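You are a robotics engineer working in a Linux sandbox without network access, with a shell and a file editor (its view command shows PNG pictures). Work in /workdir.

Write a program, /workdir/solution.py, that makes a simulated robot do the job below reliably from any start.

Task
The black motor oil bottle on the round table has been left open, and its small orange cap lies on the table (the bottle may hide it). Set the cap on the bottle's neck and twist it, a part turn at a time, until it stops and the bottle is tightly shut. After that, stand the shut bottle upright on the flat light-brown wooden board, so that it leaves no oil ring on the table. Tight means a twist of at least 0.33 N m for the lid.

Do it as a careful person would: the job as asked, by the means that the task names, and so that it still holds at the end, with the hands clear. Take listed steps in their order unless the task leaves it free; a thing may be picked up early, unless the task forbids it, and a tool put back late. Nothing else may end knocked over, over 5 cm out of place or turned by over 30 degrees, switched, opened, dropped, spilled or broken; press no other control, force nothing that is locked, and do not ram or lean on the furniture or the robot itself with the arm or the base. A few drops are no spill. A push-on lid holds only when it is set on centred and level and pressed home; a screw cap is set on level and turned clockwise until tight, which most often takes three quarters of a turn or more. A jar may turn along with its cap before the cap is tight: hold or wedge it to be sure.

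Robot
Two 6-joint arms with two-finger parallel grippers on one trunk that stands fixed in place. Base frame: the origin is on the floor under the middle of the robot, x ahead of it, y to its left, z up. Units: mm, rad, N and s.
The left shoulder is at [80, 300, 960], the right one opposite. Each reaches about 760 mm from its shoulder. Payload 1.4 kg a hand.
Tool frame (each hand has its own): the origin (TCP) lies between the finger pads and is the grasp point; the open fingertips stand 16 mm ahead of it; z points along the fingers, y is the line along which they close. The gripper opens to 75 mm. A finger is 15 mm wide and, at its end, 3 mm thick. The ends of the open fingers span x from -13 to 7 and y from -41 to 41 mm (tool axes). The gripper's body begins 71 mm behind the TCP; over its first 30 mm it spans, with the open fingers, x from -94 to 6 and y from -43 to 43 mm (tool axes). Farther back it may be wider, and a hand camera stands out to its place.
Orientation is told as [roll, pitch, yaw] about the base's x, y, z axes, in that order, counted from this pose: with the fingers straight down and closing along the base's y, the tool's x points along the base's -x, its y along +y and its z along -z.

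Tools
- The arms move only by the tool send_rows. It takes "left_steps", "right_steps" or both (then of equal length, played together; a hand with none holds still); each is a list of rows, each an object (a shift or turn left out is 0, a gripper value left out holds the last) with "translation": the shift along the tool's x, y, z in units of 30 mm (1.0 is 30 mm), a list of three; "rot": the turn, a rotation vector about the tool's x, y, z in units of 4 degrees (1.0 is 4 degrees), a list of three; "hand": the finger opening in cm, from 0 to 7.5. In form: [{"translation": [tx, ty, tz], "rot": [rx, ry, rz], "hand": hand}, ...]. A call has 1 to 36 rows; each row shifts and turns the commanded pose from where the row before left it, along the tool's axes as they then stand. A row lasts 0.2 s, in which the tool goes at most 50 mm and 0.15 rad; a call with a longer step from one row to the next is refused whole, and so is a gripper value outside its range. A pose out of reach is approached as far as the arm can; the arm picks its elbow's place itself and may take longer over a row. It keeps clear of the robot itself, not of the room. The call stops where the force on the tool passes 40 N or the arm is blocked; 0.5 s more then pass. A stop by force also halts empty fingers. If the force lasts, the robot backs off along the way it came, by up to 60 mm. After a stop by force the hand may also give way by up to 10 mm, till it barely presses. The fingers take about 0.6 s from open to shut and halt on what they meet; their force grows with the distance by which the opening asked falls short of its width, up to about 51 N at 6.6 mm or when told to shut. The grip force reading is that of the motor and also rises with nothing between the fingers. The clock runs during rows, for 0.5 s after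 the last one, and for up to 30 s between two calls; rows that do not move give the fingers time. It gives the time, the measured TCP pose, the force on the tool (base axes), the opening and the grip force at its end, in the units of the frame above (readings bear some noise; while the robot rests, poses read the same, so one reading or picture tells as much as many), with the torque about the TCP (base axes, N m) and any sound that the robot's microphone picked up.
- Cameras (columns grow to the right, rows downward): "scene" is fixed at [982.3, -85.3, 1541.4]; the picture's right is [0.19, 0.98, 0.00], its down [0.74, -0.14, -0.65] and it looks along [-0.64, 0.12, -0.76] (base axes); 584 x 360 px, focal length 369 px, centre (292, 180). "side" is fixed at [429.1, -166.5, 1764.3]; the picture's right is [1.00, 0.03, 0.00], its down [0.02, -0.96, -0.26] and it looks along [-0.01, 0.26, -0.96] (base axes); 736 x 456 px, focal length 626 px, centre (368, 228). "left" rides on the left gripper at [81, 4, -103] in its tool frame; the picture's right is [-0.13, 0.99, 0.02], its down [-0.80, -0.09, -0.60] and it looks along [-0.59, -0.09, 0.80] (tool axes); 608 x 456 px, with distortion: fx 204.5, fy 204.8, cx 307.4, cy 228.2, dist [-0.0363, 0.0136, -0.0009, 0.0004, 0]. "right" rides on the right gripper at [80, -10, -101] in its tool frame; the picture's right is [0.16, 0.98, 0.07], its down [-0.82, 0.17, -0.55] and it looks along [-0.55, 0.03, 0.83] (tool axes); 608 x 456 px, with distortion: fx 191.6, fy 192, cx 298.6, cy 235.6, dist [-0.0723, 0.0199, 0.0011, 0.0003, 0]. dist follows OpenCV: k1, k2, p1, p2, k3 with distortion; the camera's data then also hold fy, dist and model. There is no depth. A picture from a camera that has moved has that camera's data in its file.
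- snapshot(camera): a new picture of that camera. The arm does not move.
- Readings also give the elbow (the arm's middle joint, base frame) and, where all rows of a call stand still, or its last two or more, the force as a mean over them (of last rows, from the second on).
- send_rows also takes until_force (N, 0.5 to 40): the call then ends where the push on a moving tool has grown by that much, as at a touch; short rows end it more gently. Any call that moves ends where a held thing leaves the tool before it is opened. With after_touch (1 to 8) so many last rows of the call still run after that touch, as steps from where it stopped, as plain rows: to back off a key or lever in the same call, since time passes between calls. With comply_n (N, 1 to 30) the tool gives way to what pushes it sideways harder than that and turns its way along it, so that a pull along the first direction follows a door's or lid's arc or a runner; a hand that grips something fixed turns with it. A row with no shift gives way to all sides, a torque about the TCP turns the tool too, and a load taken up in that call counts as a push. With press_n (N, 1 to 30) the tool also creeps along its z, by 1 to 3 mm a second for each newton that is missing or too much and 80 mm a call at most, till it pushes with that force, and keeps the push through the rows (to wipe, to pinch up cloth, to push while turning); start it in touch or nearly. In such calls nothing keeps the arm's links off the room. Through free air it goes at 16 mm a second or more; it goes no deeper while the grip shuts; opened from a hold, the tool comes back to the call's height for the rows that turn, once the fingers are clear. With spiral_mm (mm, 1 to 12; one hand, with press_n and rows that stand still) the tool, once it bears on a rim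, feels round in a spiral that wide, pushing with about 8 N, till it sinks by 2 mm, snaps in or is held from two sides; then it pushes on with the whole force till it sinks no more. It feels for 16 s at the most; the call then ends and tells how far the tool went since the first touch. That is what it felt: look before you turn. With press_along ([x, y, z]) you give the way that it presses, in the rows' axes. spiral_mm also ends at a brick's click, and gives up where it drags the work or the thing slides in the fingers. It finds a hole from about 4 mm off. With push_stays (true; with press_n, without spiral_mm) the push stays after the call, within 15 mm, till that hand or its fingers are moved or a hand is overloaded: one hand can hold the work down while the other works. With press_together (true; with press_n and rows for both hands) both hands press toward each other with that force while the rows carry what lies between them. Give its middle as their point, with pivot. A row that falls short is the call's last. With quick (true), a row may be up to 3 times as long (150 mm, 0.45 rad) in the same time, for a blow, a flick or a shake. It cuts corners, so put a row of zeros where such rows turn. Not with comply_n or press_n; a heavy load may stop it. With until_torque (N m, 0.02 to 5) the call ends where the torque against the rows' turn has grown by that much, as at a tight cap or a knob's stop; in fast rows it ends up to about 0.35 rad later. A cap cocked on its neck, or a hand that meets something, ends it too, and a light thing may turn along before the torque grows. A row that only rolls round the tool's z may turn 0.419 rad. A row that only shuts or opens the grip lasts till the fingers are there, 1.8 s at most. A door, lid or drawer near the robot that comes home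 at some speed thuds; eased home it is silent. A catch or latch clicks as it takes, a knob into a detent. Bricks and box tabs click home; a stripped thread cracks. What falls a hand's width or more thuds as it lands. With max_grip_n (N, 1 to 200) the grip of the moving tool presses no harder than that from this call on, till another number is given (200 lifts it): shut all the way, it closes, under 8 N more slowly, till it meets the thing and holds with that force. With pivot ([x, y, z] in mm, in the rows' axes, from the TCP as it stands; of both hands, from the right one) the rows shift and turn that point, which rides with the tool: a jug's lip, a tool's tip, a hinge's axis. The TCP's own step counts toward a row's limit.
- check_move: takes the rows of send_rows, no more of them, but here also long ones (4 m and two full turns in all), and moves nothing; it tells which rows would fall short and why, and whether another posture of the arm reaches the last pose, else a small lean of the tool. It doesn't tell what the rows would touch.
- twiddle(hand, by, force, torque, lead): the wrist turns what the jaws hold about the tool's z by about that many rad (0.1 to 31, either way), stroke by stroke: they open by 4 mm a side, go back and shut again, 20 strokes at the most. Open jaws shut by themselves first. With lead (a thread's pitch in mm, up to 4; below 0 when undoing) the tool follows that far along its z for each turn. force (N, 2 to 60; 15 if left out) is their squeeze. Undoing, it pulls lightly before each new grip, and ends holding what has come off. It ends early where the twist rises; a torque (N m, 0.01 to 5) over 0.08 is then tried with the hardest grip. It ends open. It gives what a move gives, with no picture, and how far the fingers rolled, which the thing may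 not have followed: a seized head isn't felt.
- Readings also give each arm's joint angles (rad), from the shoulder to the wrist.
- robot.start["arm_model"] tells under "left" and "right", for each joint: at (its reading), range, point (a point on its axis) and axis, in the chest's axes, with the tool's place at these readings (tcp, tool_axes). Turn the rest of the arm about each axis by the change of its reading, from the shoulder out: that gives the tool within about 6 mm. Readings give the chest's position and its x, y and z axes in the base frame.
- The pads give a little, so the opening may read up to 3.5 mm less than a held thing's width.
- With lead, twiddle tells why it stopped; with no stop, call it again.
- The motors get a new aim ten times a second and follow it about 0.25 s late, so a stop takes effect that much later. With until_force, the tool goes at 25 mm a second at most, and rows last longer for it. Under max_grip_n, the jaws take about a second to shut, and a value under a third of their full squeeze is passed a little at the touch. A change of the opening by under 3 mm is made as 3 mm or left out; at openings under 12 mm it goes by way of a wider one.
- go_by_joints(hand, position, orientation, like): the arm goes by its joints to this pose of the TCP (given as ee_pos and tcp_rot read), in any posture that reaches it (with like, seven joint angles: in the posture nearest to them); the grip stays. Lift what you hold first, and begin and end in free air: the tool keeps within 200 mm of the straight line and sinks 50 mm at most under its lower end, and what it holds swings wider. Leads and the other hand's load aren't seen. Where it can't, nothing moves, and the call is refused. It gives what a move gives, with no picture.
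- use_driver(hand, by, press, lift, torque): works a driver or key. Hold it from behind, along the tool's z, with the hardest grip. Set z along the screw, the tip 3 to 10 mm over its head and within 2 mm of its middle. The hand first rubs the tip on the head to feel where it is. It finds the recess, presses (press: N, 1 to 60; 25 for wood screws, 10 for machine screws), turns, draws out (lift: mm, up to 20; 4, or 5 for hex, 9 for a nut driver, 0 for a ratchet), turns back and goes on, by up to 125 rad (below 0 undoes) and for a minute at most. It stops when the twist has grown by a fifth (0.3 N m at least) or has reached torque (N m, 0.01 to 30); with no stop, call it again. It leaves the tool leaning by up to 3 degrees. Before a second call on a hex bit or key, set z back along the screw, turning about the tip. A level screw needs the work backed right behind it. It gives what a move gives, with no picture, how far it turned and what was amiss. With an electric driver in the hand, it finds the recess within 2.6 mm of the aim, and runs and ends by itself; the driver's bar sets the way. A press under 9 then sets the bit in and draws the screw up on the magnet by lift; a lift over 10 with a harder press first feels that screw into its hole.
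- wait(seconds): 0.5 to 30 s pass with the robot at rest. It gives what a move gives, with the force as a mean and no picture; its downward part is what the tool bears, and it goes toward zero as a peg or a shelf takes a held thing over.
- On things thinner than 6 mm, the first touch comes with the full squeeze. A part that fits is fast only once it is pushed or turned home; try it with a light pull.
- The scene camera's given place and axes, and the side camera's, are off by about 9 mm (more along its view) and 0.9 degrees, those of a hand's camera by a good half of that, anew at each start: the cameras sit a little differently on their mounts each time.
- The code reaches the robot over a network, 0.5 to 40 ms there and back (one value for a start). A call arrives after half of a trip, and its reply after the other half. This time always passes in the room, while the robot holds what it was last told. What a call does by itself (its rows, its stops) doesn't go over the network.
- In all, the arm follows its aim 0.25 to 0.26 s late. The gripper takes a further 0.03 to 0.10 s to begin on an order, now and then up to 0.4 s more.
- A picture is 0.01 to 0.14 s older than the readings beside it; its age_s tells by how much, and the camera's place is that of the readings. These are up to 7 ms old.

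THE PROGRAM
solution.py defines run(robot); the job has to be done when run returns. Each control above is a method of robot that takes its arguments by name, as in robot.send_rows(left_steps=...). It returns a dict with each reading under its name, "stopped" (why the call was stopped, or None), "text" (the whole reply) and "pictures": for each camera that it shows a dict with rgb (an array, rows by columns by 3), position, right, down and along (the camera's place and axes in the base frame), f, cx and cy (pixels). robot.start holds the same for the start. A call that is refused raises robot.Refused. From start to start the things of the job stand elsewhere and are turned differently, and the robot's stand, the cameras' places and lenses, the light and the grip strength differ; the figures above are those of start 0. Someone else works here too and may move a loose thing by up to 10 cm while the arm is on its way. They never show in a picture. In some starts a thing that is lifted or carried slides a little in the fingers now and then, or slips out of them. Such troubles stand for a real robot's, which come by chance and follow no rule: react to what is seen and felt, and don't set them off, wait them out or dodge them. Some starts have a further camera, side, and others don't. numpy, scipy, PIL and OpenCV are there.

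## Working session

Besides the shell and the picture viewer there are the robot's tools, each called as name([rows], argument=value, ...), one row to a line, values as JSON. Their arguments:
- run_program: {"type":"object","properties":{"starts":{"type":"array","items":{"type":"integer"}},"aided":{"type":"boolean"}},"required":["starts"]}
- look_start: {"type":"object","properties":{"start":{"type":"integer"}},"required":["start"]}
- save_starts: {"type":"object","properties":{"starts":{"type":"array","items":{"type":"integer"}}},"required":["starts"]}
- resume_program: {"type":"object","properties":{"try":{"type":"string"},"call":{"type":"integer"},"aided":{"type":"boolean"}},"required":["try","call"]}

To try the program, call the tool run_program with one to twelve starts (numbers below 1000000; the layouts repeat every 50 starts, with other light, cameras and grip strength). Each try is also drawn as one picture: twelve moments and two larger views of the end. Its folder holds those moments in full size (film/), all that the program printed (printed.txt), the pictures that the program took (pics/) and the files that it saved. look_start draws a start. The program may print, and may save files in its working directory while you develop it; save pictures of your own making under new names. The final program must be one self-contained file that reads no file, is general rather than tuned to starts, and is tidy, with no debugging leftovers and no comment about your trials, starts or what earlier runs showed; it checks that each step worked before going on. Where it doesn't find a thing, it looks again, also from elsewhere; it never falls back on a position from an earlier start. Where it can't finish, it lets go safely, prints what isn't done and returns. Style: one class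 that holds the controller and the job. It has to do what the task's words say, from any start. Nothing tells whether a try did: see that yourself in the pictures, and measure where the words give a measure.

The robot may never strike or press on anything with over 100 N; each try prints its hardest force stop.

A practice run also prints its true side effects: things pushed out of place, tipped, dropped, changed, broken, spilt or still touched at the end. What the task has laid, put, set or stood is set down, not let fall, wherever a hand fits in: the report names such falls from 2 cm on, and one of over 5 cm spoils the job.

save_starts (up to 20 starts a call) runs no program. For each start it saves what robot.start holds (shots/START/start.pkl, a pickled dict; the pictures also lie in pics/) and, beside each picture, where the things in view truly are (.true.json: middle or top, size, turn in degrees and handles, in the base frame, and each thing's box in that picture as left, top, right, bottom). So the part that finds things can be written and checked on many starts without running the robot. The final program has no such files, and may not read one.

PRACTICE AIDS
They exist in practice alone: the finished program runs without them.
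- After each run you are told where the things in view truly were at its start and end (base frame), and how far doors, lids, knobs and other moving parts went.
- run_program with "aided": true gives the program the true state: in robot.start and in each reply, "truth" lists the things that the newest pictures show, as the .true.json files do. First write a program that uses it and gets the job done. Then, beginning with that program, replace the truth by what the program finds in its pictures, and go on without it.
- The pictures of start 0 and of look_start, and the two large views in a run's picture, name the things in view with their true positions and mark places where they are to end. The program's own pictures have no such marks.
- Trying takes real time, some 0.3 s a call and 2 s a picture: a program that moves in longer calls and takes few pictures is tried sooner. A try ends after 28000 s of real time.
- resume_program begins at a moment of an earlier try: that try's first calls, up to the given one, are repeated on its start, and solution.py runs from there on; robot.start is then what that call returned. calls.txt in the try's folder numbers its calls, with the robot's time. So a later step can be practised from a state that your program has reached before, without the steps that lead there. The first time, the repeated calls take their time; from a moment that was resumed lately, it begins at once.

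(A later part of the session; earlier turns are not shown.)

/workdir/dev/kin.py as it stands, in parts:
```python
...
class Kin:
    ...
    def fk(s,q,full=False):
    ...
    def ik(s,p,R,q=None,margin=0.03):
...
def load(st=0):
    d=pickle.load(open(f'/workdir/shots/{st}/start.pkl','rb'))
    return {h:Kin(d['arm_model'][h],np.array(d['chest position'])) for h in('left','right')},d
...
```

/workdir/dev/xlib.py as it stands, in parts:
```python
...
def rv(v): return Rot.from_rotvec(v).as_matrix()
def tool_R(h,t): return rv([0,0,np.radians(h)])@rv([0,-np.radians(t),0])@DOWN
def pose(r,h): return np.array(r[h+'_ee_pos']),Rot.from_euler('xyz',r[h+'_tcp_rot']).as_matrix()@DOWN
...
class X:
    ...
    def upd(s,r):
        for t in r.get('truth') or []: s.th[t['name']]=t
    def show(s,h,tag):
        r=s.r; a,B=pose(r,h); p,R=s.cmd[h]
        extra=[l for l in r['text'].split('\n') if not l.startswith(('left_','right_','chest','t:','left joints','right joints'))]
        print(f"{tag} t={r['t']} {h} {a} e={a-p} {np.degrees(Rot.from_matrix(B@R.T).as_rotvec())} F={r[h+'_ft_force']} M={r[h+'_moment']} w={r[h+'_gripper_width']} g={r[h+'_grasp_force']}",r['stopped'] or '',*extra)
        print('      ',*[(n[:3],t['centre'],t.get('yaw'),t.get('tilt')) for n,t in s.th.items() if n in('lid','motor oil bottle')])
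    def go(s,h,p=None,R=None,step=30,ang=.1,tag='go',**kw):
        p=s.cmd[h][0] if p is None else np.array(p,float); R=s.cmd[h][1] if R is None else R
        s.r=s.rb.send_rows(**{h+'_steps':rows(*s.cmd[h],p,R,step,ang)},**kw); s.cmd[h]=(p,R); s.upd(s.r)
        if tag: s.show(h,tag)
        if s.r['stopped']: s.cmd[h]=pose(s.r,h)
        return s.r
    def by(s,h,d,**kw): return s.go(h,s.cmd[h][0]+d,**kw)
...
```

View /workdir/dev/m.png

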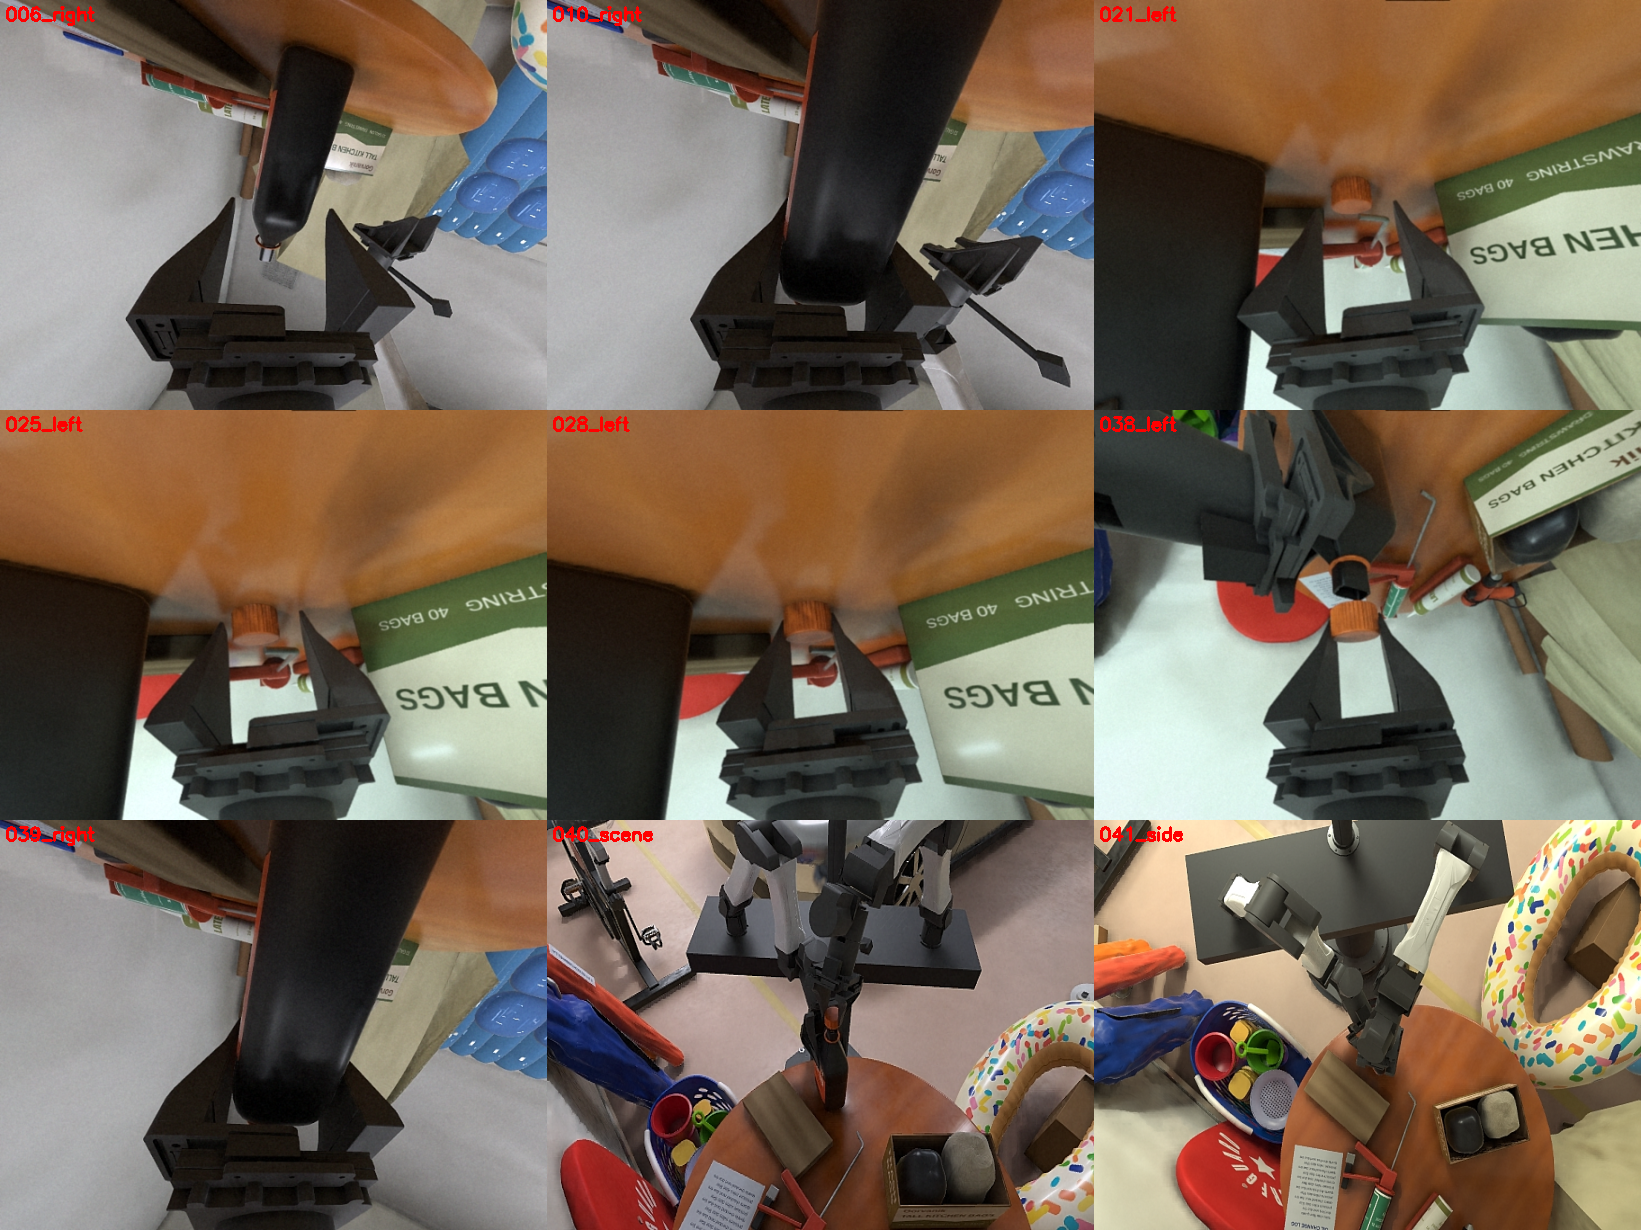

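resume_program(try="004_start37", call=37, aided=true)

```text
start 37: the program ran to its end; ended at 92 s after 29 calls; force stops 0; side effects: table oil is still touched; picture: runs/006_start37/film.png
truly, at the start (base frame, mm): motor oil bottle middle [443.0, 10.0, 839.0], turned 21.0 degrees; teak step middle [533.0, -95.0, 740.0], turned 44.0 degrees; rag bundle middle [636.0, 304.0, 811.0]; rag box middle [649.0, 257.0, 789.0], turned -86.0 degrees; trash bag roll middle [657.0, 210.0, 802.0], turned -86.0 degrees; lid middle [546.0, 78.0, 739.0], turned -42.0 degrees; service leaflet middle [736.0, -225.0, 728.0], its own corners [[662.0, -128.0, 728.0], [619.0, -261.0, 728.0], [809.0, -323.0, 728.0], [852.0, -190.0, 728.0]], 100% lying open; chuck key middle [703.0, -121.0, 736.0], turned 154.0 degrees; red caulk gun trigger middle [722.0, -85.0, 758.0], turned to -0.0 degrees (shut 0.0, open 24.0); red caulk gun rod middle [681.0, 26.0, 758.0], slid to -0.0 (shut 0.0, open 160.0)
truly, at the end (base frame, mm): motor oil bottle middle [441.0, 13.0, 840.0], turned 22.0 degrees; teak step middle [533.0, -95.0, 740.0], turned 44.0 degrees; lid middle [417.0, -68.0, 739.0], turned -25.0 degrees; red caulk gun rod middle [681.0, 26.0, 758.0], slid to -0.0 (shut 0.0, open 160.0); trash bag roll middle [657.0, 210.0, 802.0], turned -86.0 degrees; red caulk gun trigger middle [722.0, -85.0, 758.0], turned to -0.0 degrees (shut 0.0, open 24.0); chuck key middle [703.0, -121.0, 736.0], turned 154.0 degrees; rag box middle [649.0, 257.0, 789.0], turned -86.0 degrees; red caulk gun middle [801.0, -105.0, 758.0], turned -34.0 degrees; rag bundle middle [636.0, 304.0, 811.0]; service leaflet middle [736.0, -225.0, 728.0], its own corners [[662.0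, -128.0, 728.0], [619.0, -261.0, 728.0], [809.0, -323.0, 728.0], [852.0, -190.0, 728.0]], 100% lying open; silicone tube middle [884.0, -108.0, 757.0], turned 56.0 degrees; caulk tube middle [896.0, 20.0, 782.0], turned 36.0 degrees
truly, parts that move: red caulk gun trigger turns from 0 (shut) to 24 (open) degrees: -0 at the start, -0 to -0 on the way, -0 at the end; red caulk gun rod slides from 0 (shut) to 160 (open) mm: -0 at the start, -0 to -0 on the way, -0 at the end
 arm can: row 22 (row 22: the arm would meet the other arm; short by 1.0 mm and 0.07 rad)
       ('mot', [442.0, 13.0, 840.0], 22.0, 2) ('lid', [417.0, -68.0, 739.0], -25.0, 180)
grip t=72.1 left [442.9  11.5 959.8] e=[-0.1  2.6  1.4] [ 0.37  0.25 -5.46] F=[1.0, -1.2, -0.1] M=[0.16, 0.0, 0.12] w=22.3 g=20.3 
       ('mot', [442.0, 12.0, 840.0], 22.0, 1) ('lid', [417.0, -68.0, 739.0], -25.0, 180)
turn t=75.5 left [456.4   4.  962.4] e=[13.4 -4.9 11. ] [-1.32 -3.59 -4.84] F=[-2.0, 2.0, -1.0] M=[-0.06, -0.16, -0.02] w=6.6 g=0.1 stopped in row 10 (left hand): the held thing left the tool; the commanded pose is now the measured one stopped in row 10 (left hand): the held thing left the tool; the commanded pose is now the measured one
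       ('mot', [442.0, 12.0, 839.0], 22.0, 1) ('lid', [417.0, -68.0, 739.0], -25.0, 180)
turn t=78.0 left [448.2   4.1 962.7] e=[ 5.2 -4.8 11.3] [-1.57 -2.54 -0.47] F=[-5.3, 1.0, -2.1] M=[0.01, -0.07, 0.08] w=0.0 g=40.0 
       ('mot', [442.0, 12.0, 840.0], 22.0, 1) ('lid', [417.0, -68.0, 739.0], -25.0, 180)
grip t=79.5 left [442.6   9.8 956.7] e=[-0.4  0.9  5.3] [-0.02 -0.73 -0.17] F=[-2.8, 1.4, -0.5] M=[-0.02, -0.04, -0.01] w=54.7 g=0.0 
       ('mot', [442.0, 12.0, 840.0], 22.0, 1) ('lid', [417.0, -68.0, 739.0], -25.0, 180)
back t=84.0 left [439.7  12.3 956.5] e=[-3.3  3.4 -1.9] [ 0.06  0.86 -4.7 ] F=[-2.3, 4.8, -1.3] M=[-0.08, 0.03, -0.05] w=54.7 g=0.0  left hand out of reach, approached as far as the arm can: row 20 (row 20: the arm would meet the other arm; short by 0.0 mm and 0.07 rad)
       ('mot', [442.0, 12.0, 840.0], 22.0, 1) ('lid', [417.0, -68.0, 739.0], -25.0, 180)
grip t=86.7 left [440.1  11.  957.5] e=[-2.9  2.1 -0.9] [-0.22  0.74 -4.59] F=[-1.5, 2.8, 0.3] M=[-0.03, 0.1, 0.03] w=22.6 g=19.3 
       ('mot', [442.0, 12.0, 840.0], 22.0, 1) ('lid', [417.0, -68.0, 739.0], -25.0, 180)
turn t=89.2 left [450.6   4.8 956.8] e=[ 7.6 -4.1  5.4] [-1.56 -1.14 -2.02] F=[2.0, -3.1, 1.2] M=[0.02, 0.12, 0.36] w=29.1 g=21.8 
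       ('mot', [442.0, 10.0, 839.0], 21.0, 0) ('lid', [417.0, -68.0, 739.0], -25.0, 180)
turn t=91.8 left [452.9   3.8 964.9] e=[ 9.9 -5.1 13.5] [-2.4  -3.04 22.5 ] F=[-0.3, -0.3, -0.6] M=[-0.04, -0.09, 0.04] w=0.0 g=40.7 stopped in row 5 (left hand): the held thing left the tool; the commanded pose is now the measured one stopped in row 5 (left hand): the held thing left the tool; the commanded pose is now the measured one
       ('mot', [441.0, 13.0, 840.0], 22.0, 1) ('lid', [417.0, -68.0, 739.0], -25.0, 180)
```

```bash
cd /workdir && head -24 runs/006_start37/printed.txt | cut -c1-330
```

```text
go t=31.1 left [446.5   5.5 974.7] e=[ 3.5 -3.4 23.3] [-1.99 -2.55  0.04] F=[3.0, -2.3, 7.6] M=[0.1, 0.19, -0.05] w=34.9 g=19.7 
       ('mot', [443.0, 10.0, 839.0], 22.0, 0) ('lid', [447.0, 7.0, 962.0], -42.0, 1)
turn t=32.6 left [445.4   1.7 974.6] e=[ 2.4 -7.2 23.2] [-2.66 -3.26  0.14] F=[-1.2, -0.2, 2.9] M=[-0.01, -0.01, 0.1] w=34.9 g=19.1 
       ('mot', [443.0, 10.0, 839.0], 22.0, 0) ('lid', [444.0, 1.0, 962.0], -63.0, 3)
turn t=34.8 left [441.6  -2.3 973.6] e=[ -1.4 -11.2  22.2] [-3.62 -2.52 -0.51] F=[-6.6, 2.0, 0.7] M=[-0.02, 0.02, 0.1] w=34.9 g=19.6 
       ('mot', [443.0, 10.0, 839.0], 22.0, 0) ('lid', [439.0, -4.0, 963.0], -98.0, 3)
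grip t=35.9 left [440.1   5.6 959.8] e=[-2.9 -3.3  8.4] [-1.27 -0.78 -0.1 ] F=[-2.2, 1.0, -1.1] M=[-0.08, 0.0, 0.05] w=54.9 g=0.1  heard: thud
       ('mot', [443.0, 10.0, 839.0], 22.0, 0) ('lid', [417.0, -68.0, 739.0], -25.0, 179)
back t=40.4 left [441.9   9.8 965.4] e=[-1.1  0.9  7. ] [-0.74 -1.06 -7.08] F=[-4.0, 3.9, -1.7] M=[-0.05, 0.02, -0.07] w=54.9 g=0.1  left hand out of reach, approached as far as the arm can: row 20 (row 20: the arm would meet the other arm; short by 0.0 mm and 0.087 rad)
       ('mot', [443.0, 10.0, 839.0], 22.0, 0) ('lid', [417.0, -68.0, 739.0], -25.0, 180)
grip t=43.1 left [443.2   8.9 965.6] e=[0.2 0.  7.2] [-0.96 -1.15 -6.56] F=[-3.4, 4.5, -0.4] M=[0.0, -0.01, 0.06] w=21.1 g=20.2 
       ('mot', [443.0, 10.0, 839.0], 22.0, 0) ('lid', [417.0, -68.0, 739.0], -25.0, 180)
turn t=46.2 left [457.7   3.7 969.7] e=[14.7 -5.2 18.3] [-2.17 -4.68 -2.79] F=[-0.1, 1.0, -0.2] M=[-0.08, -0.06, -0.01] w=0.0 g=9.1 stopped in row 10 (left hand): the held thing left the tool; the commanded pose is now the measured one stopped in row 10 (left hand): the held thing left the tool; the commanded pose is now the mea
       ('mot', [443.0, 10.0, 839.0], 22.0, 0) ('lid', [417.0, -68.0, 739.0], -25.0, 180)
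turn t=48.7 left [449.1   1.1 964.6] e=[ 6.1 -7.8 13.2] [-1.7  -2.96 -0.33] F=[-7.2, 1.7, -0.9] M=[0.0, -0.07, 0.1] w=0.0 g=8.4 
       ('mot', [443.0, 10.0, 839.0], 22.0, 0) ('lid', [417.0, -68.0, 739.0], -25.0, 180)
grip t=50.0 left [443.7   7.2 958.1] e=[ 0.7 -1.7  6.7] [-0.42 -0.81 -0.26] F=[-0.9, 0.8, 1.9] M=[-0.02, -0.05, 0.0] w=54.6 g=0.0 
       ('mot', [443.0, 10.0, 839.0], 22.0, 0) ('lid', [417.0, -68.0, 739.0], -25.0, 180)
back t=54.5 left [438.6  10.9 958.7] e=[-4.4  2.   0.3] [ 0.15  0.36 -6.28] F=[-5.6, 7.8, -3.0] M=[-0.07, 0.02, -0.09] w=54.6 g=0.0  left hand out of reach, approached as far as the arm can: row 20 (row 20: the arm would meet the other arm; short by 0.0 mm and 0.087 rad)
       ('mot', [443.0, 10.0, 839.0], 22.0, 0) ('lid', [417.0, -68.0, 739.0], -25.0, 180)
grip t=57.3 left [440.4   9.1 959.1] e=[-2.6  0.2  0.7] [-0.24  0.27 -6.15] F=[-1.2, 1.0, -0.1] M=[0.04, -0.05, 0.03] w=22.4 g=19.3 
       ('mot', [443.0, 11.0, 839.0], 22.0, 0) ('lid', [417.0, -68.0, 739.0], -25.0, 180)
turn t=59.8 left [449.4   4.9 958. ] e=[ 6.4 -4.   6.6] [-1.6  -1.21 -3.37] F=[0.0, -2.1, -0.9] M=[-0.06, -0.02, 0.54] w=30.6 g=21.8 
       ('mot', [444.0, 7.0, 840.0], 20.0, 1) ('lid', [417.0, -68.0, 739.0], -25.0, 180)
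```

```bash
cd /workdir && cat >> dev/xlib.py <<'E'
import sys
def tofile(): sys.stdout=open('out.txt','w',buffering=1)
E
cat dev/xlib.py - > solution.py <<'E'
def run(robot):
    tofile()
    x=X(robot); h='left'
    c=np.array([443.5,8.4,0]); R=x.cmd[h][1]
    def st(tag): print(tag,x.r['t'],pose(x.r,h)[0]-c,x.c('l')-x.c('b'),x.th['lid']['tilt'],x.r['left_ft_force'],x.r['stopped'] or '')
    def at(p,n=4):
        for i in range(n):
            e=p-pose(x.r,h)[0]
            if np.linalg.norm(e[:2])<.4 and abs(e[2])<1.5: break
            x.by(h,e,step=6,tag='')
    for d in [(4,0),(3,0),(2,0),(-4,0),(-3,0),(-2,0),(0,4),(0,3),(0,2),(0,-4),(0,-3),(0,-2)]:
        at(c+[*d,990],2); at(c+[*d,979])
        st(f'{d} hover')
        for k in range(4):
            e=c+[*d,0]-pose(x.r,h)[0]; e[2]=-12; x.by(h,e*.5,step=4,tag='')
            if k in(0,3): st('   down')
        x.by(h,30*Z,step=6,tag='')
E
```

```text
(no output)
```

resume_program(try="004_start37", call=37, aided=true)

```text
start 37: the program ran to its end; ended at 141 s after 125 calls; force stops 0; side effects: table oil is still touched; table oil/cap is still touched; picture: runs/007_start37/film.png
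truly, at the start (base frame, mm): motor oil bottle middle [443.0, 10.0, 839.0], turned 21.0 degrees; teak step middle [533.0, -95.0, 740.0], turned 44.0 degrees; rag bundle middle [636.0, 304.0, 811.0]; rag box middle [649.0, 257.0, 789.0], turned -86.0 degrees; trash bag roll middle [657.0, 210.0, 802.0], turned -86.0 degrees; lid middle [546.0, 78.0, 739.0], turned -42.0 degrees; service leaflet middle [736.0, -225.0, 728.0], its own corners [[662.0, -128.0, 728.0], [619.0, -261.0, 728.0], [809.0, -323.0, 728.0], [852.0, -190.0, 728.0]], 100% lying open; chuck key middle [703.0, -121.0, 736.0], turned 154.0 degrees; red caulk gun trigger middle [722.0, -85.0, 758.0], turned to -0.0 degrees (shut 0.0, open 24.0); red caulk gun rod middle [681.0, 26.0, 758.0], slid to -0.0 (shut 0.0, open 160.0)
truly, at the end (base frame, mm): motor oil bottle middle [444.0, 10.0, 839.0], turned 22.0 degrees; teak step middle [533.0, -95.0, 740.0], turned 44.0 degrees; lid middle [439.0, 9.0, 972.0], turned -42.0 degrees; red caulk gun rod middle [681.0, 26.0, 758.0], slid to -0.0 (shut 0.0, open 160.0); trash bag roll middle [657.0, 210.0, 802.0], turned -86.0 degrees; red caulk gun trigger middle [722.0, -85.0, 758.0], turned to -0.0 degrees (shut 0.0, open 24.0); chuck key middle [703.0, -121.0, 736.0], turned 154.0 degrees; rag box middle [649.0, 257.0, 789.0], turned -86.0 degrees; red caulk gun middle [801.0, -105.0, 758.0], turned -34.0 degrees; rag bundle middle [636.0, 304.0, 811.0]; service leaflet middle [736.0, -225.0, 728.0], its own corners [[662.0, -128.0, 728.0], [619.0, -261.0, 728.0], [809.0, -323.0, 728.0], [852.0, -190.0, 728.0]], 100% lying open; silicone tube middle [884.0, -108.0, 757.0], turned 56.0 degrees; caulk tube middle [896.0, 20.0, 782.0], turned 36.0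 degrees
truly, parts that move: red caulk gun trigger turns from 0 (shut) to 24 (open) degrees: -0 at the start, -0 to -0 on the way, -0 at the end; red caulk gun rod slides from 0 (shut) to 160 (open) mm: -0 at the start, -0 to -0 on the way, -0 at the end
```

```bash
cd /workdir && cat $(ls -d runs/* | tail -1)/out.txt | cut -c1-200
```

```text
(4, 0) hover 33.9 [  2.9   0.8 975.6] [  2.  -1. 123.] 2 [2.3, -2.6, -0.4] 
   down 34.8 [  4.   -0.5 975.1] [  3.  -2. 123.] 1 [2.8, -3.1, 1.3] 
   down 37.5 [  6.6  -2.2 974.8] [  7.  -4. 123.] 2 [2.2, -3.5, 5.3] 
(3, 0) hover 43.5 [  2.1   0.5 977.4] [  2.   0. 125.] 1 [-2.7, 2.1, -2.3] 
   down 44.4 [  3.5  -0.3 977.9] [  3.  -1. 126.] 1 [-1.2, 1.2, 1.1] 
   down 47.1 [  5.9  -2.4 974.8] [  6.  -3. 123.] 1 [2.6, -2.0, 6.9] 
(2, 0) hover 52.3 [  2.7   0.9 980.1] [  2.   0. 128.] 1 [-7.7, 6.4, -4.0] 
   down 53.2 [  3.6  -1.4 980.5] [  4.  -2. 129.] 0 [0.7, 0.1, 0.6] 
   down 56.0 [  4.8  -2.9 974.8] [  6.  -3. 123.] 1 [2.6, -2.1, 7.4] 
(-4, 0) hover 60.5 [ -3.9  -0.3 978.6] [ -5.   0. 126.] 1 [2.9, -2.5, 2.2] 
   down 61.4 [ -3.2  -1.5 975.4] [ -4.  -1. 123.] 1 [2.8, -1.6, 2.0] 
   down 64.1 [ -0.5  -3.2 974.5] [ -1.  -3. 123.] 2 [3.1, -2.0, 7.8] 
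(-3, 0) hover 69.6 [ -3.5   0.2 977.3] [ -4.   0. 125.] 1 [-3.4, 3.1, -2.2] 
   down 70.5 [ -1.3  -1.2 976.7] [ -2.  -2. 125.] 0 [0.5, 0.2, 1.5] 
   down 73.2 [ -0.3  -3.  974.2] [ -1.  -3. 123.] 2 [1.1, -2.1, 8.1] 
(-2, 0) hover 77.9 [ -1.9  -0.3 978. ] [ -3.  -1. 126.] 1 [-1.0, 0.7, 0.7] 
   down 78.8 [  0.4  -1.9 974.8] [ -1.  -3. 123.] 0 [1.9, -3.1, 3.3] 
   down 81.6 [  0.4  -2.4 974.3] [  0.  -4. 123.] 3 [1.6, -1.2, 7.9] 
(0, 4) hover 87.7 [  0.4   3.9 977.6] [ -1.   3. 125.] 1 [-0.1, 0.1, 0.0] 
   down 88.6 [  1.6   3.7 975. ] [  0.   3. 123.] 0 [3.3, -3.3, 3.5] 
   down 91.3 [  2.9   1.7 974.9] [  2.   1. 123.] 3 [2.0, -2.0, 6.9] 
(0, 3) hover 96.8 [  0.6   2.5 981.8] [  0.   3. 130.] 1 [-5.0, 3.6, -2.3] 
   down 97.7 [  1.3   1.7 980.3] [  1.   2. 128.] 0 [0.4, 0.8, 2.6] 
   down 100.4 [  3.3  -0.1 974.7] [  3.   0. 123.] 2 [1.4, -1.8, 5.6] 
(0, 2) hover 106.4 [  0.3   1.  980.6] [  0.   2. 128.] 1 [-2.6, 4.3, -2.5] 
   down 107.3 [  1.6   0.6 980. ] [  1.   1. 128.] 0 [-0.1, -0.2, 2.5] 
   down 110.0 [  2.9  -0.9 974.7] [  3.  -1. 123.] 2 [2.9, -2.3, 5.9] 
(0, -4) hover 116.2 [ -1.2  -3.8 976.5] [ -2.  -4. 124.] 1 [-3.0, 4.2, -2.3] 
   down 117.2 [  0.5  -5.  977.3] [  0.  -5. 125.] 1 [1.0, -0.9, 1.9] 
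   down 119.9 [  2.5  -6.6 975. ] [  2.  -7. 123.] 2 [1.4, -0.5, 5.5] 
(0, -3) hover 125.8 [ -0.5  -1.8 976.2] [ -2.  -3. 124.] 1 [-4.6, 4.2, -3.8] 
   down 126.7 [  1.2  -3.4 977.4] [ -1.  -5. 125.] 0 [2.9, -3.9, 2.2] 
   down 129.5 [  3.1  -5.2 975. ] [  2.  -7. 123.] 2 [1.3, -2.4, 6.7] 
(0, -2) hover 135.6 [ -0.8  -1.2 976.5] [ -3.  -3. 124.] 1 [-2.1, 1.9, -2.2] 
   down 136.5 [  0.4  -2.8 976.5] [ -1.  -4. 124.] 1 [0.9, -1.4, 2.2] 
   down 139.2 [  2.4  -4.3 974.7] [  1.  -5. 123.] 2 [2.4, -2.9, 7.7] 
```

```bash
cd /workdir && cat dev/xlib.py - > solution.py <<'E'
def run(robot):
    tofile()
    x=X(robot); h='left'
    c=np.array([443.5,8.4,0]); R=x.cmd[h][1]
    def st(tag): print(tag,x.r['t'],pose(x.r,h)[0]-c,x.c('l')-x.c('b'),x.th['lid']['tilt'],x.r['left_ft_force'],x.r['stopped'] or '')
    def at(p,n=4):
        for i in range(n):
            e=p-pose(x.r,h)[0]
            if np.linalg.norm(e[:2])<.4 and abs(e[2])<1.5: break
            x.by(h,e,step=6,tag='')
    for d in [(3,0),(-3,0),(0,3),(0,-3),(2,2),(-1.5,1.5),(0,0)]:
        at(c+[*d,1000],1); at(c+[*d,985],2); at(c+[*d,978],2)
        st(f'{d} hover')
        x.r=robot.send_rows(left_steps=[{}]*5,press_n=6,spiral_mm=5,press_along=(R.T@-Z).tolist()); x.upd(x.r); x.show(h,'spiral')
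        st('  after')
        x.by(h,40*Z,step=6,tag=''); st('  up')
E
```

```text
(no output)
```

resume_program(try="004_start37", call=37, aided=true)

```text
start 37: the program ran to its end; ended at 202 s after 48 calls; force stops 0; side effects: table oil is still touched; table oil/cap is still touched; picture: runs/008_start37/film.png
truly, at the start (base frame, mm): motor oil bottle middle [443.0, 10.0, 839.0], turned 21.0 degrees; teak step middle [533.0, -95.0, 740.0], turned 44.0 degrees; rag bundle middle [636.0, 304.0, 811.0]; rag box middle [649.0, 257.0, 789.0], turned -86.0 degrees; trash bag roll middle [657.0, 210.0, 802.0], turned -86.0 degrees; lid middle [546.0, 78.0, 739.0], turned -42.0 degrees; service leaflet middle [736.0, -225.0, 728.0], its own corners [[662.0, -128.0, 728.0], [619.0, -261.0, 728.0], [809.0, -323.0, 728.0], [852.0, -190.0, 728.0]], 100% lying open; chuck key middle [703.0, -121.0, 736.0], turned 154.0 degrees; red caulk gun trigger middle [722.0, -85.0, 758.0], turned to -0.0 degrees (shut 0.0, open 24.0); red caulk gun rod middle [681.0, 26.0, 758.0], slid to -0.0 (shut 0.0, open 160.0)
truly, at the end (base frame, mm): motor oil bottle middle [439.0, 21.0, 842.0], turned 26.0 degrees; teak step middle [533.0, -95.0, 740.0], turned 44.0 degrees; lid middle [443.0, 21.0, 958.0], turned -60.0 degrees; red caulk gun rod middle [681.0, 26.0, 758.0], slid to -0.0 (shut 0.0, open 160.0); trash bag roll middle [657.0, 210.0, 802.0], turned -86.0 degrees; red caulk gun trigger middle [722.0, -85.0, 758.0], turned to -0.0 degrees (shut 0.0, open 24.0); chuck key middle [703.0, -121.0, 736.0], turned 154.0 degrees; rag box middle [649.0, 257.0, 789.0], turned -86.0 degrees; rag bundle middle [636.0, 304.0, 811.0];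 red caulk gun middle [801.0, -105.0, 758.0], turned -34.0 degrees; service leaflet middle [736.0, -225.0, 728.0], its own corners [[662.0, -128.0, 728.0], [619.0, -261.0, 728.0], [809.0, -323.0, 728.0], [852.0, -190.0, 728.0]], 100% lying open; silicone tube middle [884.0, -108.0, 757.0], turned 56.0 degrees; caulk tube middle [896.0, 20.0, 782.0], turned 36.0 degrees
truly, parts that move: red caulk gun trigger turns from 0 (shut) to 24 (open) degrees: -0 at the start, -0 to -0 on the way, -0 at the end; red caulk gun rod slides from 0 (shut) to 160 (open) mm: -0 at the start, -0 to -0 on the way, -0 at the end
```

```bash
cd /workdir && cat $(ls -d runs/* | tail -1)/out.txt | grep -v "('mot" | cut -c1-420
```

```text
(3, 0) hover 33.4 [  2.5  -0.1 975.7] [  2.  -1. 123.] 1 [2.5, -1.5, 1.6] 
spiral t=51.3 left [451.9   2.3 973. ] e=[ 3.8 -6.8  1.7] [-5.9  -7.84  0.12] F=[-4.4, 4.2, 8.6] M=[0.21, 0.14, -0.08] w=34.9 g=19.8  the left tool went since the first touch: [4.2, -1.6, -0.2]
  after 51.3 [  8.4  -6.1 973. ] [ 10.  -6. 123.] 1 [-4.4, 4.2, 8.6] 
  up 53.2 [  0.1   2.2 974.3] [  1.   3. 123.] 5 [-2.3, 3.8, -1.9] 
(-3, 0) hover 58.1 [ -2.3  -0.7 976.9] [ -2.   0. 125.] 8 [1.5, -1.1, 2.6] 
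spiral t=75.4 left [435.9   2.9 972.9] e=[-18.4   3.2 -45.4] [ -6.5  -11.24   2.06] F=[5.2, -2.7, 8.2] M=[0.11, -0.11, 0.01] w=35.0 g=19.6  the left tool went since the first touch: [-4.1, -1.6, -2.6]
  after 75.4 [ -7.6  -5.5 972.9] [ -4.  -4. 123.] 1 [5.2, -2.7, 8.2] 
  up 77.3 [-36.9   8.6 972.8] [-37.  10. 121.] 9 [-0.5, 3.4, -1.2] 
(0, 3) hover 82.9 [  2.    1.8 977.4] [  0.   1. 125.] 11 [5.4, -5.2, 2.4] 
spiral t=100.2 left [449.2   9.8 969.6] e=[-51.7  18.2 -95.1] [-8.69 -8.51 -1.09] F=[-5.1, 0.7, 7.0] M=[-0.1, 0.16, -0.03] w=34.9 g=19.7  the left tool went since the first touch: [3.4, -0.3, -4.7]
  after 100.2 [  5.7   1.4 969.6] [  5.  -1. 121.] 7 [-5.1, 0.7, 7.0] 
  up 102.1 [ -0.7  14.6 975.5] [  1.   9. 124.] 11 [-4.9, 4.1, -1.6] 
(0, -3) hover 106.7 [  1.1  -4.5 977.4] [  0.  -6. 126.] 16 [1.0, -1.0, 3.2] 
spiral t=124.2 left [446.5  -0.2 972.3] e=[ -68.    40.  -145.1] [ -6.63 -12.35   1.15] F=[6.3, -2.7, 8.4] M=[0.17, -0.19, -0.05] w=34.9 g=20.3  the left tool went since the first touch: [2.2, -0.6, -2.6]
  after 124.2 [  3.   -8.6 972.3] [  8.  -9. 122.] 3 [6.3, -2.7, 8.4] 
  up 126.1 [-11.1   6.4 977.8] [ -6.   0. 125.] 9 [3.0, 3.7, -2.0] 
(2, 2) hover 131.5 [  1.7   2.1 974.3] [  1.  -5. 121.] 16 [-2.1, 0.6, 1.7] 
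spiral t=149.4 left [447.6   3.2 966.9] e=[-109.8   48.8 -199.1] [ -6.61 -11.49   1.69] F=[6.5, -0.4, 8.3] M=[-0.06, 0.07, -0.05] w=34.7 g=18.8  the left tool went since the first touch: [3.0, -0.3, -4.1]
  after 149.4 [  4.1  -5.2 966.9] [  6.  -6. 117.] 23 [6.5, -0.4, 8.3] 
  up 151.3 [ -9.3   6.9 972.7] [ -5.  -1. 119.] 26 [2.4, 2.6, -1.4] 
(-1.5, 1.5) hover 156.6 [ -0.3   0.4 976.6] [ -2.  -8. 123.] 32 [2.9, -2.8, 1.8] 
spiral t=174.9 left [448.7   4.9 960.6] e=[-145.6   55.8 -260.3] [ -8.31 -10.75   0.26] F=[3.9, -2.7, 6.8] M=[0.01, 0.06, 0.04] w=34.7 g=18.2  the left tool went since the first touch: [3.8, -0.6, -5.3]
  after 174.9 [  5.2  -3.5 960.6] [  4.  -8. 113.] 40 [3.9, -2.7, 6.8] 
  up 176.8 [ -6.3   9.9 968.1] [ -2.   0. 116.] 34 [1.8, 0.0, -1.4] 
(0, 0) hover 182.4 [  3.6  -2.9 978.4] [  2. -12. 126.] 38 [3.7, -3.2, 3.8] 
spiral t=200.5 left [452.9   6.9 958.9] e=[-172.7   77.6 -321.2] [-8.18 -9.37 -0.09] F=[-1.6, -0.6, 8.1] M=[0.01, 0.19, 0.09] w=34.7 g=18.0  the left tool went since the first touch: [3.7, -0.7, -3.4]
  after 200.5 [  9.4  -1.5 958.9] [  6.  -7. 112.] 43 [-1.6, -0.6, 8.1] 
  up 202.4 [  3.    9.5 966. ] [  4.   0. 116.] 46 [-3.8, 2.8, -1.9] 
```

```bash
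cd /workdir && cat dev/xlib.py - > solution.py <<'E'
def run(robot):
    tofile()
    x=X(robot); rec=[]; rng=np.random.default_rng(0)
    def r(h): rec.append((h,x.cmd[h],{k:v for k,v in x.r.items() if k not in('truth','text')}))
    for h,p,R in(('left',[450,130,1040],tool_R(-25,35)),('right',[420,-250,1000],tool_R(30,70))):
        x.by(h,150*Z,tag='');x.go(h,p,R,tag='');r(h)
        if h=='left':
            for d in [-3]*12+[3]*12: x.by(h,d*Z,tag='');r(h)
            for d in [1]*6+[-1]*6: x.by(h,d*R[:,1],tag='');r(h)
        for i in range(20):
            x.go(h,p+rng.normal(size=3)*12,rv(rng.normal(size=3)*.04)@R,step=10,tag='');r(h)
    pickle.dump((robot.start['arm_model'],robot.start['chest position'],rec),open('rec.pkl','wb'))
E
cat > dev/jid.py <<'E'
import sys; sys.path.insert(0,'/workdir/dev')
from kin import *
np.set_printoptions(precision=1,suppress=True,linewidth=200)
for n,d in enumerate(sys.argv[1:]):
    m,ch,rec=pickle.load(open(d+'/rec.pkl','rb'))
    for h in('left','right'):
        K=Kin(m[h],np.array(ch)); E=[];T=[];Q=[];FK=[]
        for hh,(p,R),r in rec:
            if hh!=h: continue
            q=np.delete(r[h+'_joint angles'],2); 
            qc=K.ik(p,R,q)
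            for _ in range(2):
                a,B,J,_=K.fk(qc,True); qc=qc+np.linalg.solve(J,np.r_[p-a,Rot.from_matrix(R@B.T).as_rotvec()])
            a,B,J,_=K.fk(q,True); FK.append(a-r[h+'_ee_pos'])
            J[:3]/=1000; T.append(-J.T@np.r_[r[h+'_ft_force'],r[h+'_moment']]); E.append(qc-q); Q.append(q)
        E=np.array(E);T=np.array(T);Q=np.array(Q); dQ=np.diff(Q,axis=0,prepend=Q[:1])
        print(d,h,'fk err',np.mean(FK,0),np.std(FK,0))
        print('  kp',(T*E).sum(0)/(E*E).sum(0))
        print('  lag+',np.array([np.median(E[dQ[:,i]>.004,i]) for i in range(6)])*1000,'lag-',np.array([np.median(E[dQ[:,i]<-.004,i]) for i in range(6)])*1000,'sd',np.array([np.std(E[dQ[:,i]>.004,i]) for i in range(6)])*1000)
        if n==0 and h=='left':
            for i in list(range(0,25,2))+list(range(25,43)): print(i,E[i]*1000,dQ[i]*1000,np.round(T[i],2).tolist(),rec[i][2]['left_ee_pos'])
E
```

```text
(no output)
```

run_program(starts=[37,19,21], aided=true)

```text
start 37: the program ran to its end; ended at 80 s after 80 calls; force stops 0; side effects: none; picture: runs/009_start37/film.png
truly, at the start (base frame, mm): motor oil bottle middle [443.0, 10.0, 839.0], turned 21.0 degrees; teak step middle [533.0, -95.0, 740.0], turned 44.0 degrees; rag bundle middle [636.0, 304.0, 811.0]; rag box middle [649.0, 257.0, 789.0], turned -86.0 degrees; trash bag roll middle [657.0, 210.0, 802.0], turned -86.0 degrees; lid middle [546.0, 78.0, 739.0], turned -42.0 degrees; service leaflet middle [736.0, -225.0, 728.0], its own corners [[662.0, -128.0, 728.0], [619.0, -261.0, 728.0], [809.0, -323.0, 728.0], [852.0, -190.0, 728.0]], 100% lying open; chuck key middle [703.0, -121.0, 736.0], turned 154.0 degrees; red caulk gun trigger middle [722.0, -85.0, 758.0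], turned to -0.0 degrees (shut 0.0, open 24.0); red caulk gun rod middle [681.0, 26.0, 758.0], slid to -0.0 (shut 0.0, open 160.0)
truly, at the end (base frame, mm): motor oil bottle middle [443.0, 10.0, 839.0], turned 21.0 degrees; teak step middle [533.0, -95.0, 740.0], turned 44.0 degrees; lid middle [546.0, 78.0, 739.0], turned -42.0 degrees; trash bag roll middle [657.0, 210.0, 802.0], turned -86.0 degrees; rag bundle middle [636.0, 304.0, 811.0]; rag box middle [649.0, 257.0, 789.0], turned -86.0 degrees; red caulk gun rod middle [681.0, 26.0, 758.0], slid to -0.0 (shut 0.0, open 160.0); chuck key middle [703.0, -121.0, 736.0], turned 154.0 degrees; service leaflet middle [736.0, -225.0, 728.0], its own corners [[662.0, -128.0, 728.0], [619.0, -261.0, 728.0], [809.0, -323.0, 728.0], [852.0, -190.0, 728.0]], 100% lying open; red caulk gun trigger middle [722.0, -85.0, 758.0], turned to -0.0 degrees (shut 0.0, open 24.0)
truly, parts that move: red caulk gun trigger turns from 0 (shut) to 24 (open) degrees: -0 at the start, -0 to -0 on the way, -0 at the end; red caulk gun rod slides from 0 (shut) to 160 (open) mm: -0 at the start, -0 to -0 on the way, -0 at the end

start 19: the program ran to its end; ended at 81 s after 80 calls; force stops 0; side effects: none; picture: runs/009_start19/film.png
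truly, at the start (base frame, mm): motor oil bottle middle [481.0, 28.0, 833.0], turned 26.0 degrees; teak step middle [558.0, -112.0, 734.0], turned 119.0 degrees; rag bundle middle [748.0, 254.0, 804.0]; lid middle [620.0, 42.0, 732.0], turned -29.0 degrees; rag box middle [753.0, 206.0, 779.0], turned -92.0 degrees; trash bag roll middle [756.0, 161.0, 791.0], turned -92.0 degrees; chuck key middle [768.0, -176.0, 729.0], turned 148.0 degrees; service leaflet middle [790.0, -283.0, 722.0], its own corners [[726.0, -178.0, 722.0], [670.0, -306.0, 722.0], [853.0, -387.0, 722.0], [909.0, -259.0, 721.0]], 100% lying open; red caulk gun trigger middle [789.0, -140.0, 751.0], turned to -0.0 degrees (shut 0.0, open 24.0)
truly, at the end (base frame, mm): motor oil bottle middle [481.0, 28.0, 833.0], turned 26.0 degrees; teak step middle [558.0, -112.0, 734.0], turned 119.0 degrees; lid middle [620.0, 42.0, 732.0], turned -29.0 degrees; trash bag roll middle [756.0, 161.0, 791.0], turned -92.0 degrees; rag bundle middle [748.0, 254.0, 804.0]; rag box middle [753.0, 206.0, 779.0], turned -92.0 degrees; red caulk gun rod middle [760.0, -26.0, 751.0], slid to -0.0 (shut 0.0, open 160.0); chuck key middle [768.0, -176.0, 729.0], turned 148.0 degrees
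truly, parts that move: red caulk gun trigger turns from 0 (shut) to 24 (open) degrees: -0 at the start, -0 to -0 on the way, -0 at the end; red caulk gun rod slides from 0 (shut) to 160 (open) mm: -0 at the start, -0 to -0 on the way, -0 at the end

start 21: the program ran to its end; ended at 83 s after 80 calls; force stops 0; side effects: none; picture: runs/009_start21/film.png
truly, at the start (base frame, mm): motor oil bottle middle [484.0, 27.0, 839.0], turned 29.0 degrees; teak step middle [596.0, -105.0, 740.0], turned 41.0 degrees; rag bundle middle [718.0, 288.0, 811.0]; lid middle [611.0, 62.0, 739.0], turned -35.0 degrees; rag box middle [730.0, 240.0, 793.0], turned -89.0 degrees; trash bag roll middle [736.0, 191.0, 806.0], turned -89.0 degrees; chuck key middle [765.0, -140.0, 736.0], turned 151.0 degrees; service leaflet middle [792.0, -246.0, 728.0], its own corners [[723.0, -145.0, 728.0], [673.0, -275.0, 728.0], [860.0, -347.0, 728.0], [910.0, -216.0, 728.0]], 100% lying open
truly, at the end (base frame, mm): motor oil bottle middle [484.0, 27.0, 839.0], turned 29.0 degrees; teak step middle [596.0, -105.0, 740.0], turned 41.0 degrees; lid middle [611.0, 62.0, 739.0], turned -35.0 degrees; trash bag roll middle [736.0, 191.0, 806.0], turned -89.0 degrees; rag bundle middle [718.0, 288.0, 811.0]; rag box middle [730.0, 240.0, 793.0], turned -89.0 degrees; red caulk gun rod middle [750.0, 8.0, 758.0], slid to -0.0 (shut 0.0, open 160.0); chuck key middle [765.0, -140.0, 736.0], turned 151.0 degrees; service leaflet middle [792.0, -246.0, 728.0], its own corners [[723.0, -145.0, 728.0], [673.0, -275.0, 728.0], [860.0, -347.0, 728.0], [910.0, -216.0, 728.0]], 100% lying open; red caulk gun trigger middle [785.0, -105.0, 758.0], turned to -0.0 degrees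 (shut 0.0, open 24.0)
truly, parts that move: red caulk gun rod slides from 0 (shut) to 160 (open) mm: -0 at the start, -0 to -0 on the way, -0 at the end; red caulk gun trigger turns from 0 (shut) to 24 (open) degrees: -0 at the start, -0 to -0 on the way, -0 at the end
```

```bash
cd /workdir && python3 dev/jid.py $(ls -d runs/* | tail -3)
```

```text
runs/009_start19 left fk err [ 0.2 -0.1 -0.2] [0.2 0.3 0.4]
  kp [ 38.7 -18.8   1.3   0.6   0.6   6.5]
  lag+ [   1.8   31.2 -107.2  116.3    1.9    4.7] lag- [  -2.7    6.4 -133.4   97.8   -8.3   -3.7] sd [1.9 9.9 9.4 6.6 2.8 1.7]
0 [   2.     6.5 -116.3   99.7   -1.1   -5.1] [0. 0. 0. 0. 0. 0.] [0.19, -0.23, -0.15, -0.02, -0.05, 0.03] [449.4, 130.6, 1012.3]
2 [  -0.     2.5 -110.4   97.7    0.9   -5.1] [  2.   0.  14. -12.   0.   0.] [-0.04, 0.58, 1.35, 0.89, 0.07, -0.02] [449.5, 130.3, 1006.3]
4 [   2.     1.2 -103.3   97.     0.9   -5.1] [ -2.  -2.  11. -12.   0.   0.] [-0.2, 0.58, 2.28, 1.7, 0.09, -0.04] [450.7, 130.6, 1001.7]
6 [  -0.    -0.6 -107.1   98.5    0.9   -5.1] [  2.   0.  14. -12.   0.   0.] [0.29, 0.08, -0.05, -0.1, -0.06, 0.04] [449.5, 130.3, 994.0]
8 [ -0.   -2.7 -99.6  95.2   0.9  -5.1] [  2.   0.  12. -10.   0.   0.] [0.39, 0.84, 1.57, 0.92, -0.08, -0.02] [449.6, 130.1, 989.7]
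10 [ -0.   -4.2 -98.9  96.   -1.1  -5.1] [  0.   0.  12. -12.   0.   0.] [0.75, 0.53, 1.38, 0.93, -0.27, 0.03] [449.5, 130.1, 983.8]
12 [ -0.   -5.2 -96.   96.   -1.1  -5.1] [  0.   0.  13. -14.   0.   0.] [-0.33, 0.91, 1.78, 1.03, 0.17, -0.03] [449.6, 130.1, 978.2]
14 [  -0.    -4.2 -117.9  112.    -1.1   -5.1] [ 0.  0. -3.  8.  0.  0.] [0.18, -0.97, -0.99, -0.33, -0.03, -0.02] [448.6, 130.6, 978.4]
16 [   2.    -2.7 -117.6  113.2    0.9   -5.1] [ -2.   0. -16.  12.   0.   0.] [-0.27, -1.2, -1.83, -0.96, 0.14, -0.08] [449.6, 130.5, 984.7]
18 [  -0.     1.4 -125.1  116.5   -1.1   -5.1] [  0.  -2. -14.  12.   0.   0.] [0.38, -0.72, -0.41, 0.06, -0.12, 0.02] [449.1, 130.4, 990.3]
20 [  -0.     4.2 -125.3  115.    -1.1   -5.1] [  0.   0. -21.  17.   0.   0.] [0.16, -1.48, -1.29, -0.3, -0.06, -0.02] [449.2, 130.6, 997.1]
22 [  -0.     7.5 -133.4  114.7   -1.1   -5.1] [  0.   0. -12.  14.   0.   0.] [0.06, -1.24, -0.95, -0.14, 0.01, 0.0] [448.5, 130.7, 1002.0]
24 [  -0.    11.5 -141.3  118.7    0.9   -5.1] [  0.   0. -12.  13.  -2.   0.] [0.45, -1.54, -2.13, -1.06, -0.17, 0.02] [448.4, 130.8, 1007.5]
25 [  -0.8   11.6 -135.5  117.8   -0.6   -7.3] [-2.  0. -6.  1.  0.  0.] [0.48, -1.17, -1.21, -0.41, -0.16, 0.01] [449.0, 130.9, 1008.8]
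26 [  -1.5   11.7 -135.7  117.9   -2.2   -7.6] [-2.  0.  0.  0.  0. -2.] [0.01, -0.9, -0.91, -0.31, 0.02, -0.04] [449.2, 131.6, 1008.5]
27 [  -2.2   11.9 -134.9  118.    -3.8   -6.8] [-2.  0. -1.  0.  0. -3.] [-0.01, -1.08, -1.19, -0.45, 0.03, -0.06] [450.2, 132.3, 1009.5]
28 [  -5.    12.1 -131.1  118.1   -5.3   -7. ] [ 0.  0. -4.  0.  0. -2.] [-0.54, -0.85, -1.14, -0.56, 0.21, -0.09] [451.0, 132.5, 1010.5]
29 [  -2.7   12.3 -131.3  118.2   -6.9   -5.3] [-5.  0.  0.  0.  0. -4.] [-0.21, -0.43, -0.28, 0.03, 0.06, -0.06] [452.0, 134.6, 1010.5]
30 [  -3.4   12.4 -131.6  118.3   -7.5   -4.5] [-2.  0.  0.  0. -1. -3.] [-0.14, -0.6, -0.46, -0.06, 0.05, -0.08] [452.2, 135.2, 1010.4]
31 [  -0.7   12.3 -131.3  118.2   -6.9   -4.3] [0. 0. 0. 0. 1. 2.] [-0.18, -1.0, -0.98, -0.31, 0.04, -0.1] [452.1, 134.9, 1010.4]
32 [  -2.    12.1 -131.1  118.1   -5.3   -2. ] [4. 0. 0. 0. 0. 0.] [0.41, -0.98, -1.0, -0.33, -0.13, 0.01] [451.8, 134.0, 1010.8]
33 [   0.8   11.9 -130.9  118.    -3.8    0.2] [0. 0. 0. 0. 0. 0.] [0.11, -0.41, -0.06, 0.19, -0.03, 0.01] [451.6, 133.6, 1010.8]
34 [   1.5   11.7 -130.7  113.9   -2.2    2.4] [2. 0. 0. 4. 0. 0.] [-0.29, -0.36, -0.05, 0.19, 0.1, 0.0] [451.0, 133.2, 1010.4]
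35 [   1.2   11.6 -130.5  113.8   -2.6    3.7] [3. 0. 0. 0. 2. 1.] [0.14, -0.26, -0.07, 0.12, -0.02, 0.01] [450.3, 132.0, 1010.6]
36 [  -0.    11.5 -130.3  113.7   -1.1    3.9] [4. 0. 0. 0. 0. 2.] [0.39, -0.26, -0.0, 0.16, -0.15, 0.09] [449.6, 130.8, 1010.7]
37 [   2.2    8.  -135.6  115.4    0.4    5.8] [  8.   0. -14.   3.  23.  11.] [-0.02, -1.1, -1.07, -0.35, 0.02, 0.06] [451.3, 129.8, 1015.2]
38 [  -2.6   10.6 -111.3  102.1   -8.5   -4.3] [-66.  -2.  51. -85. -81. -28.] [-0.53, -0.42, -0.97, -0.63, 0.18, -0.15] [464.7, 141.4, 1007.0]
39 [   2.9   -1.5 -105.9   99.9    4.     4.6] [  84. -117.  164.  -30.   48.   40.] [-0.03, 0.79, 1.8, 1.1, 0.03, 0.04] [421.7, 128.3, 997.2]
40 [  -3.7   29.  -134.3  114.9    1.3   -4.8] [ -30.   96. -182.   98.   61.  -44.] [-0.28, -1.0, -2.13, -1.4, 0.13, -0.06] [451.8, 142.0, 1014.2]
41 [  -3.5   25.7 -110.8   96.9   -8.1    5.1] [-17.  12.   7. -49. -75.  23.] [-0.1, 0.66, 0.13, -0.27, -0.01, 0.03] [458.6, 132.6, 1012.3]
42 [   3.5   10.1 -126.7  115.2    4.1    4.8] [ 47. -13.   2.  72.  57.  24.] [0.23, -0.2, 1.03, 1.12, -0.07, 0.08] [438.8, 128.4, 1009.8]
runs/009_start19 right fk err [ 0.2 -0.  -0.2] [0.2 0.2 0.4]
  kp [ 39.9   0.4   2.4  -0.1 -19.6   7.6]
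  lag+ [  6.9 -36.9 -70.9 134.7   6.6   7. ] lag- [ -3.  -57.2 -90.2 129.   -5.4  -3.3] sd [ 3.3 13.3  5.   6.9  5.1  2.2]
runs/009_start21 left fk err [0.  0.2 0.2] [0.2 0.3 0.3]
  kp [22.6 -9.7  0.2  0.9 -5.   8.6]
  lag+ [   6.1   28.6 -110.9  112.3    7.3    6.4] lag- [  -0.6    6.3 -127.5   97.7   -5.7   -2.6] sd [1.8 8.4 9.  6.  2.1 1.8]
runs/009_start21 right fk err [0.  0.2 0.2] [0.2 0.2 0.3]
  kp [ 50.8   2.2   6.7  -1.5 -20.5   9. ]
  lag+ [  6.7 -37.2 -70.9 138.    9.    4.5] lag- [ -0.8 -61.2 -87.8 130.5  -1.3  -2. ] sd [ 1.2 13.3  6.5  6.8  2.4  3.6]
runs/009_start37 left fk err [-0.1  0.1 -0.1] [0.2 0.2 0.4]
  kp [ 45.6 -20.    2.   -0.2  -7.5   9.2]
  lag+ [   2.6   30.3 -108.9  113.2    2.9    4.5] lag- [  -4.7    7.7 -130.    99.8   -9.5   -4.3] sd [2.2 9.9 8.6 5.1 1.6 1.4]
runs/009_start37 right fk err [0.  0.2 0.1] [0.2 0.2 0.3]
  kp [ 92.6   1.5   3.4  -0.5 -31.   14.3]
  lag+ [  1.5 -35.4 -68.3 137.    3.    7. ] lag- [ -6.3 -58.9 -90.  129.8  -7.1  -5. ] sd [ 1.7 14.3  4.5  5.   3.1  2.2]
```

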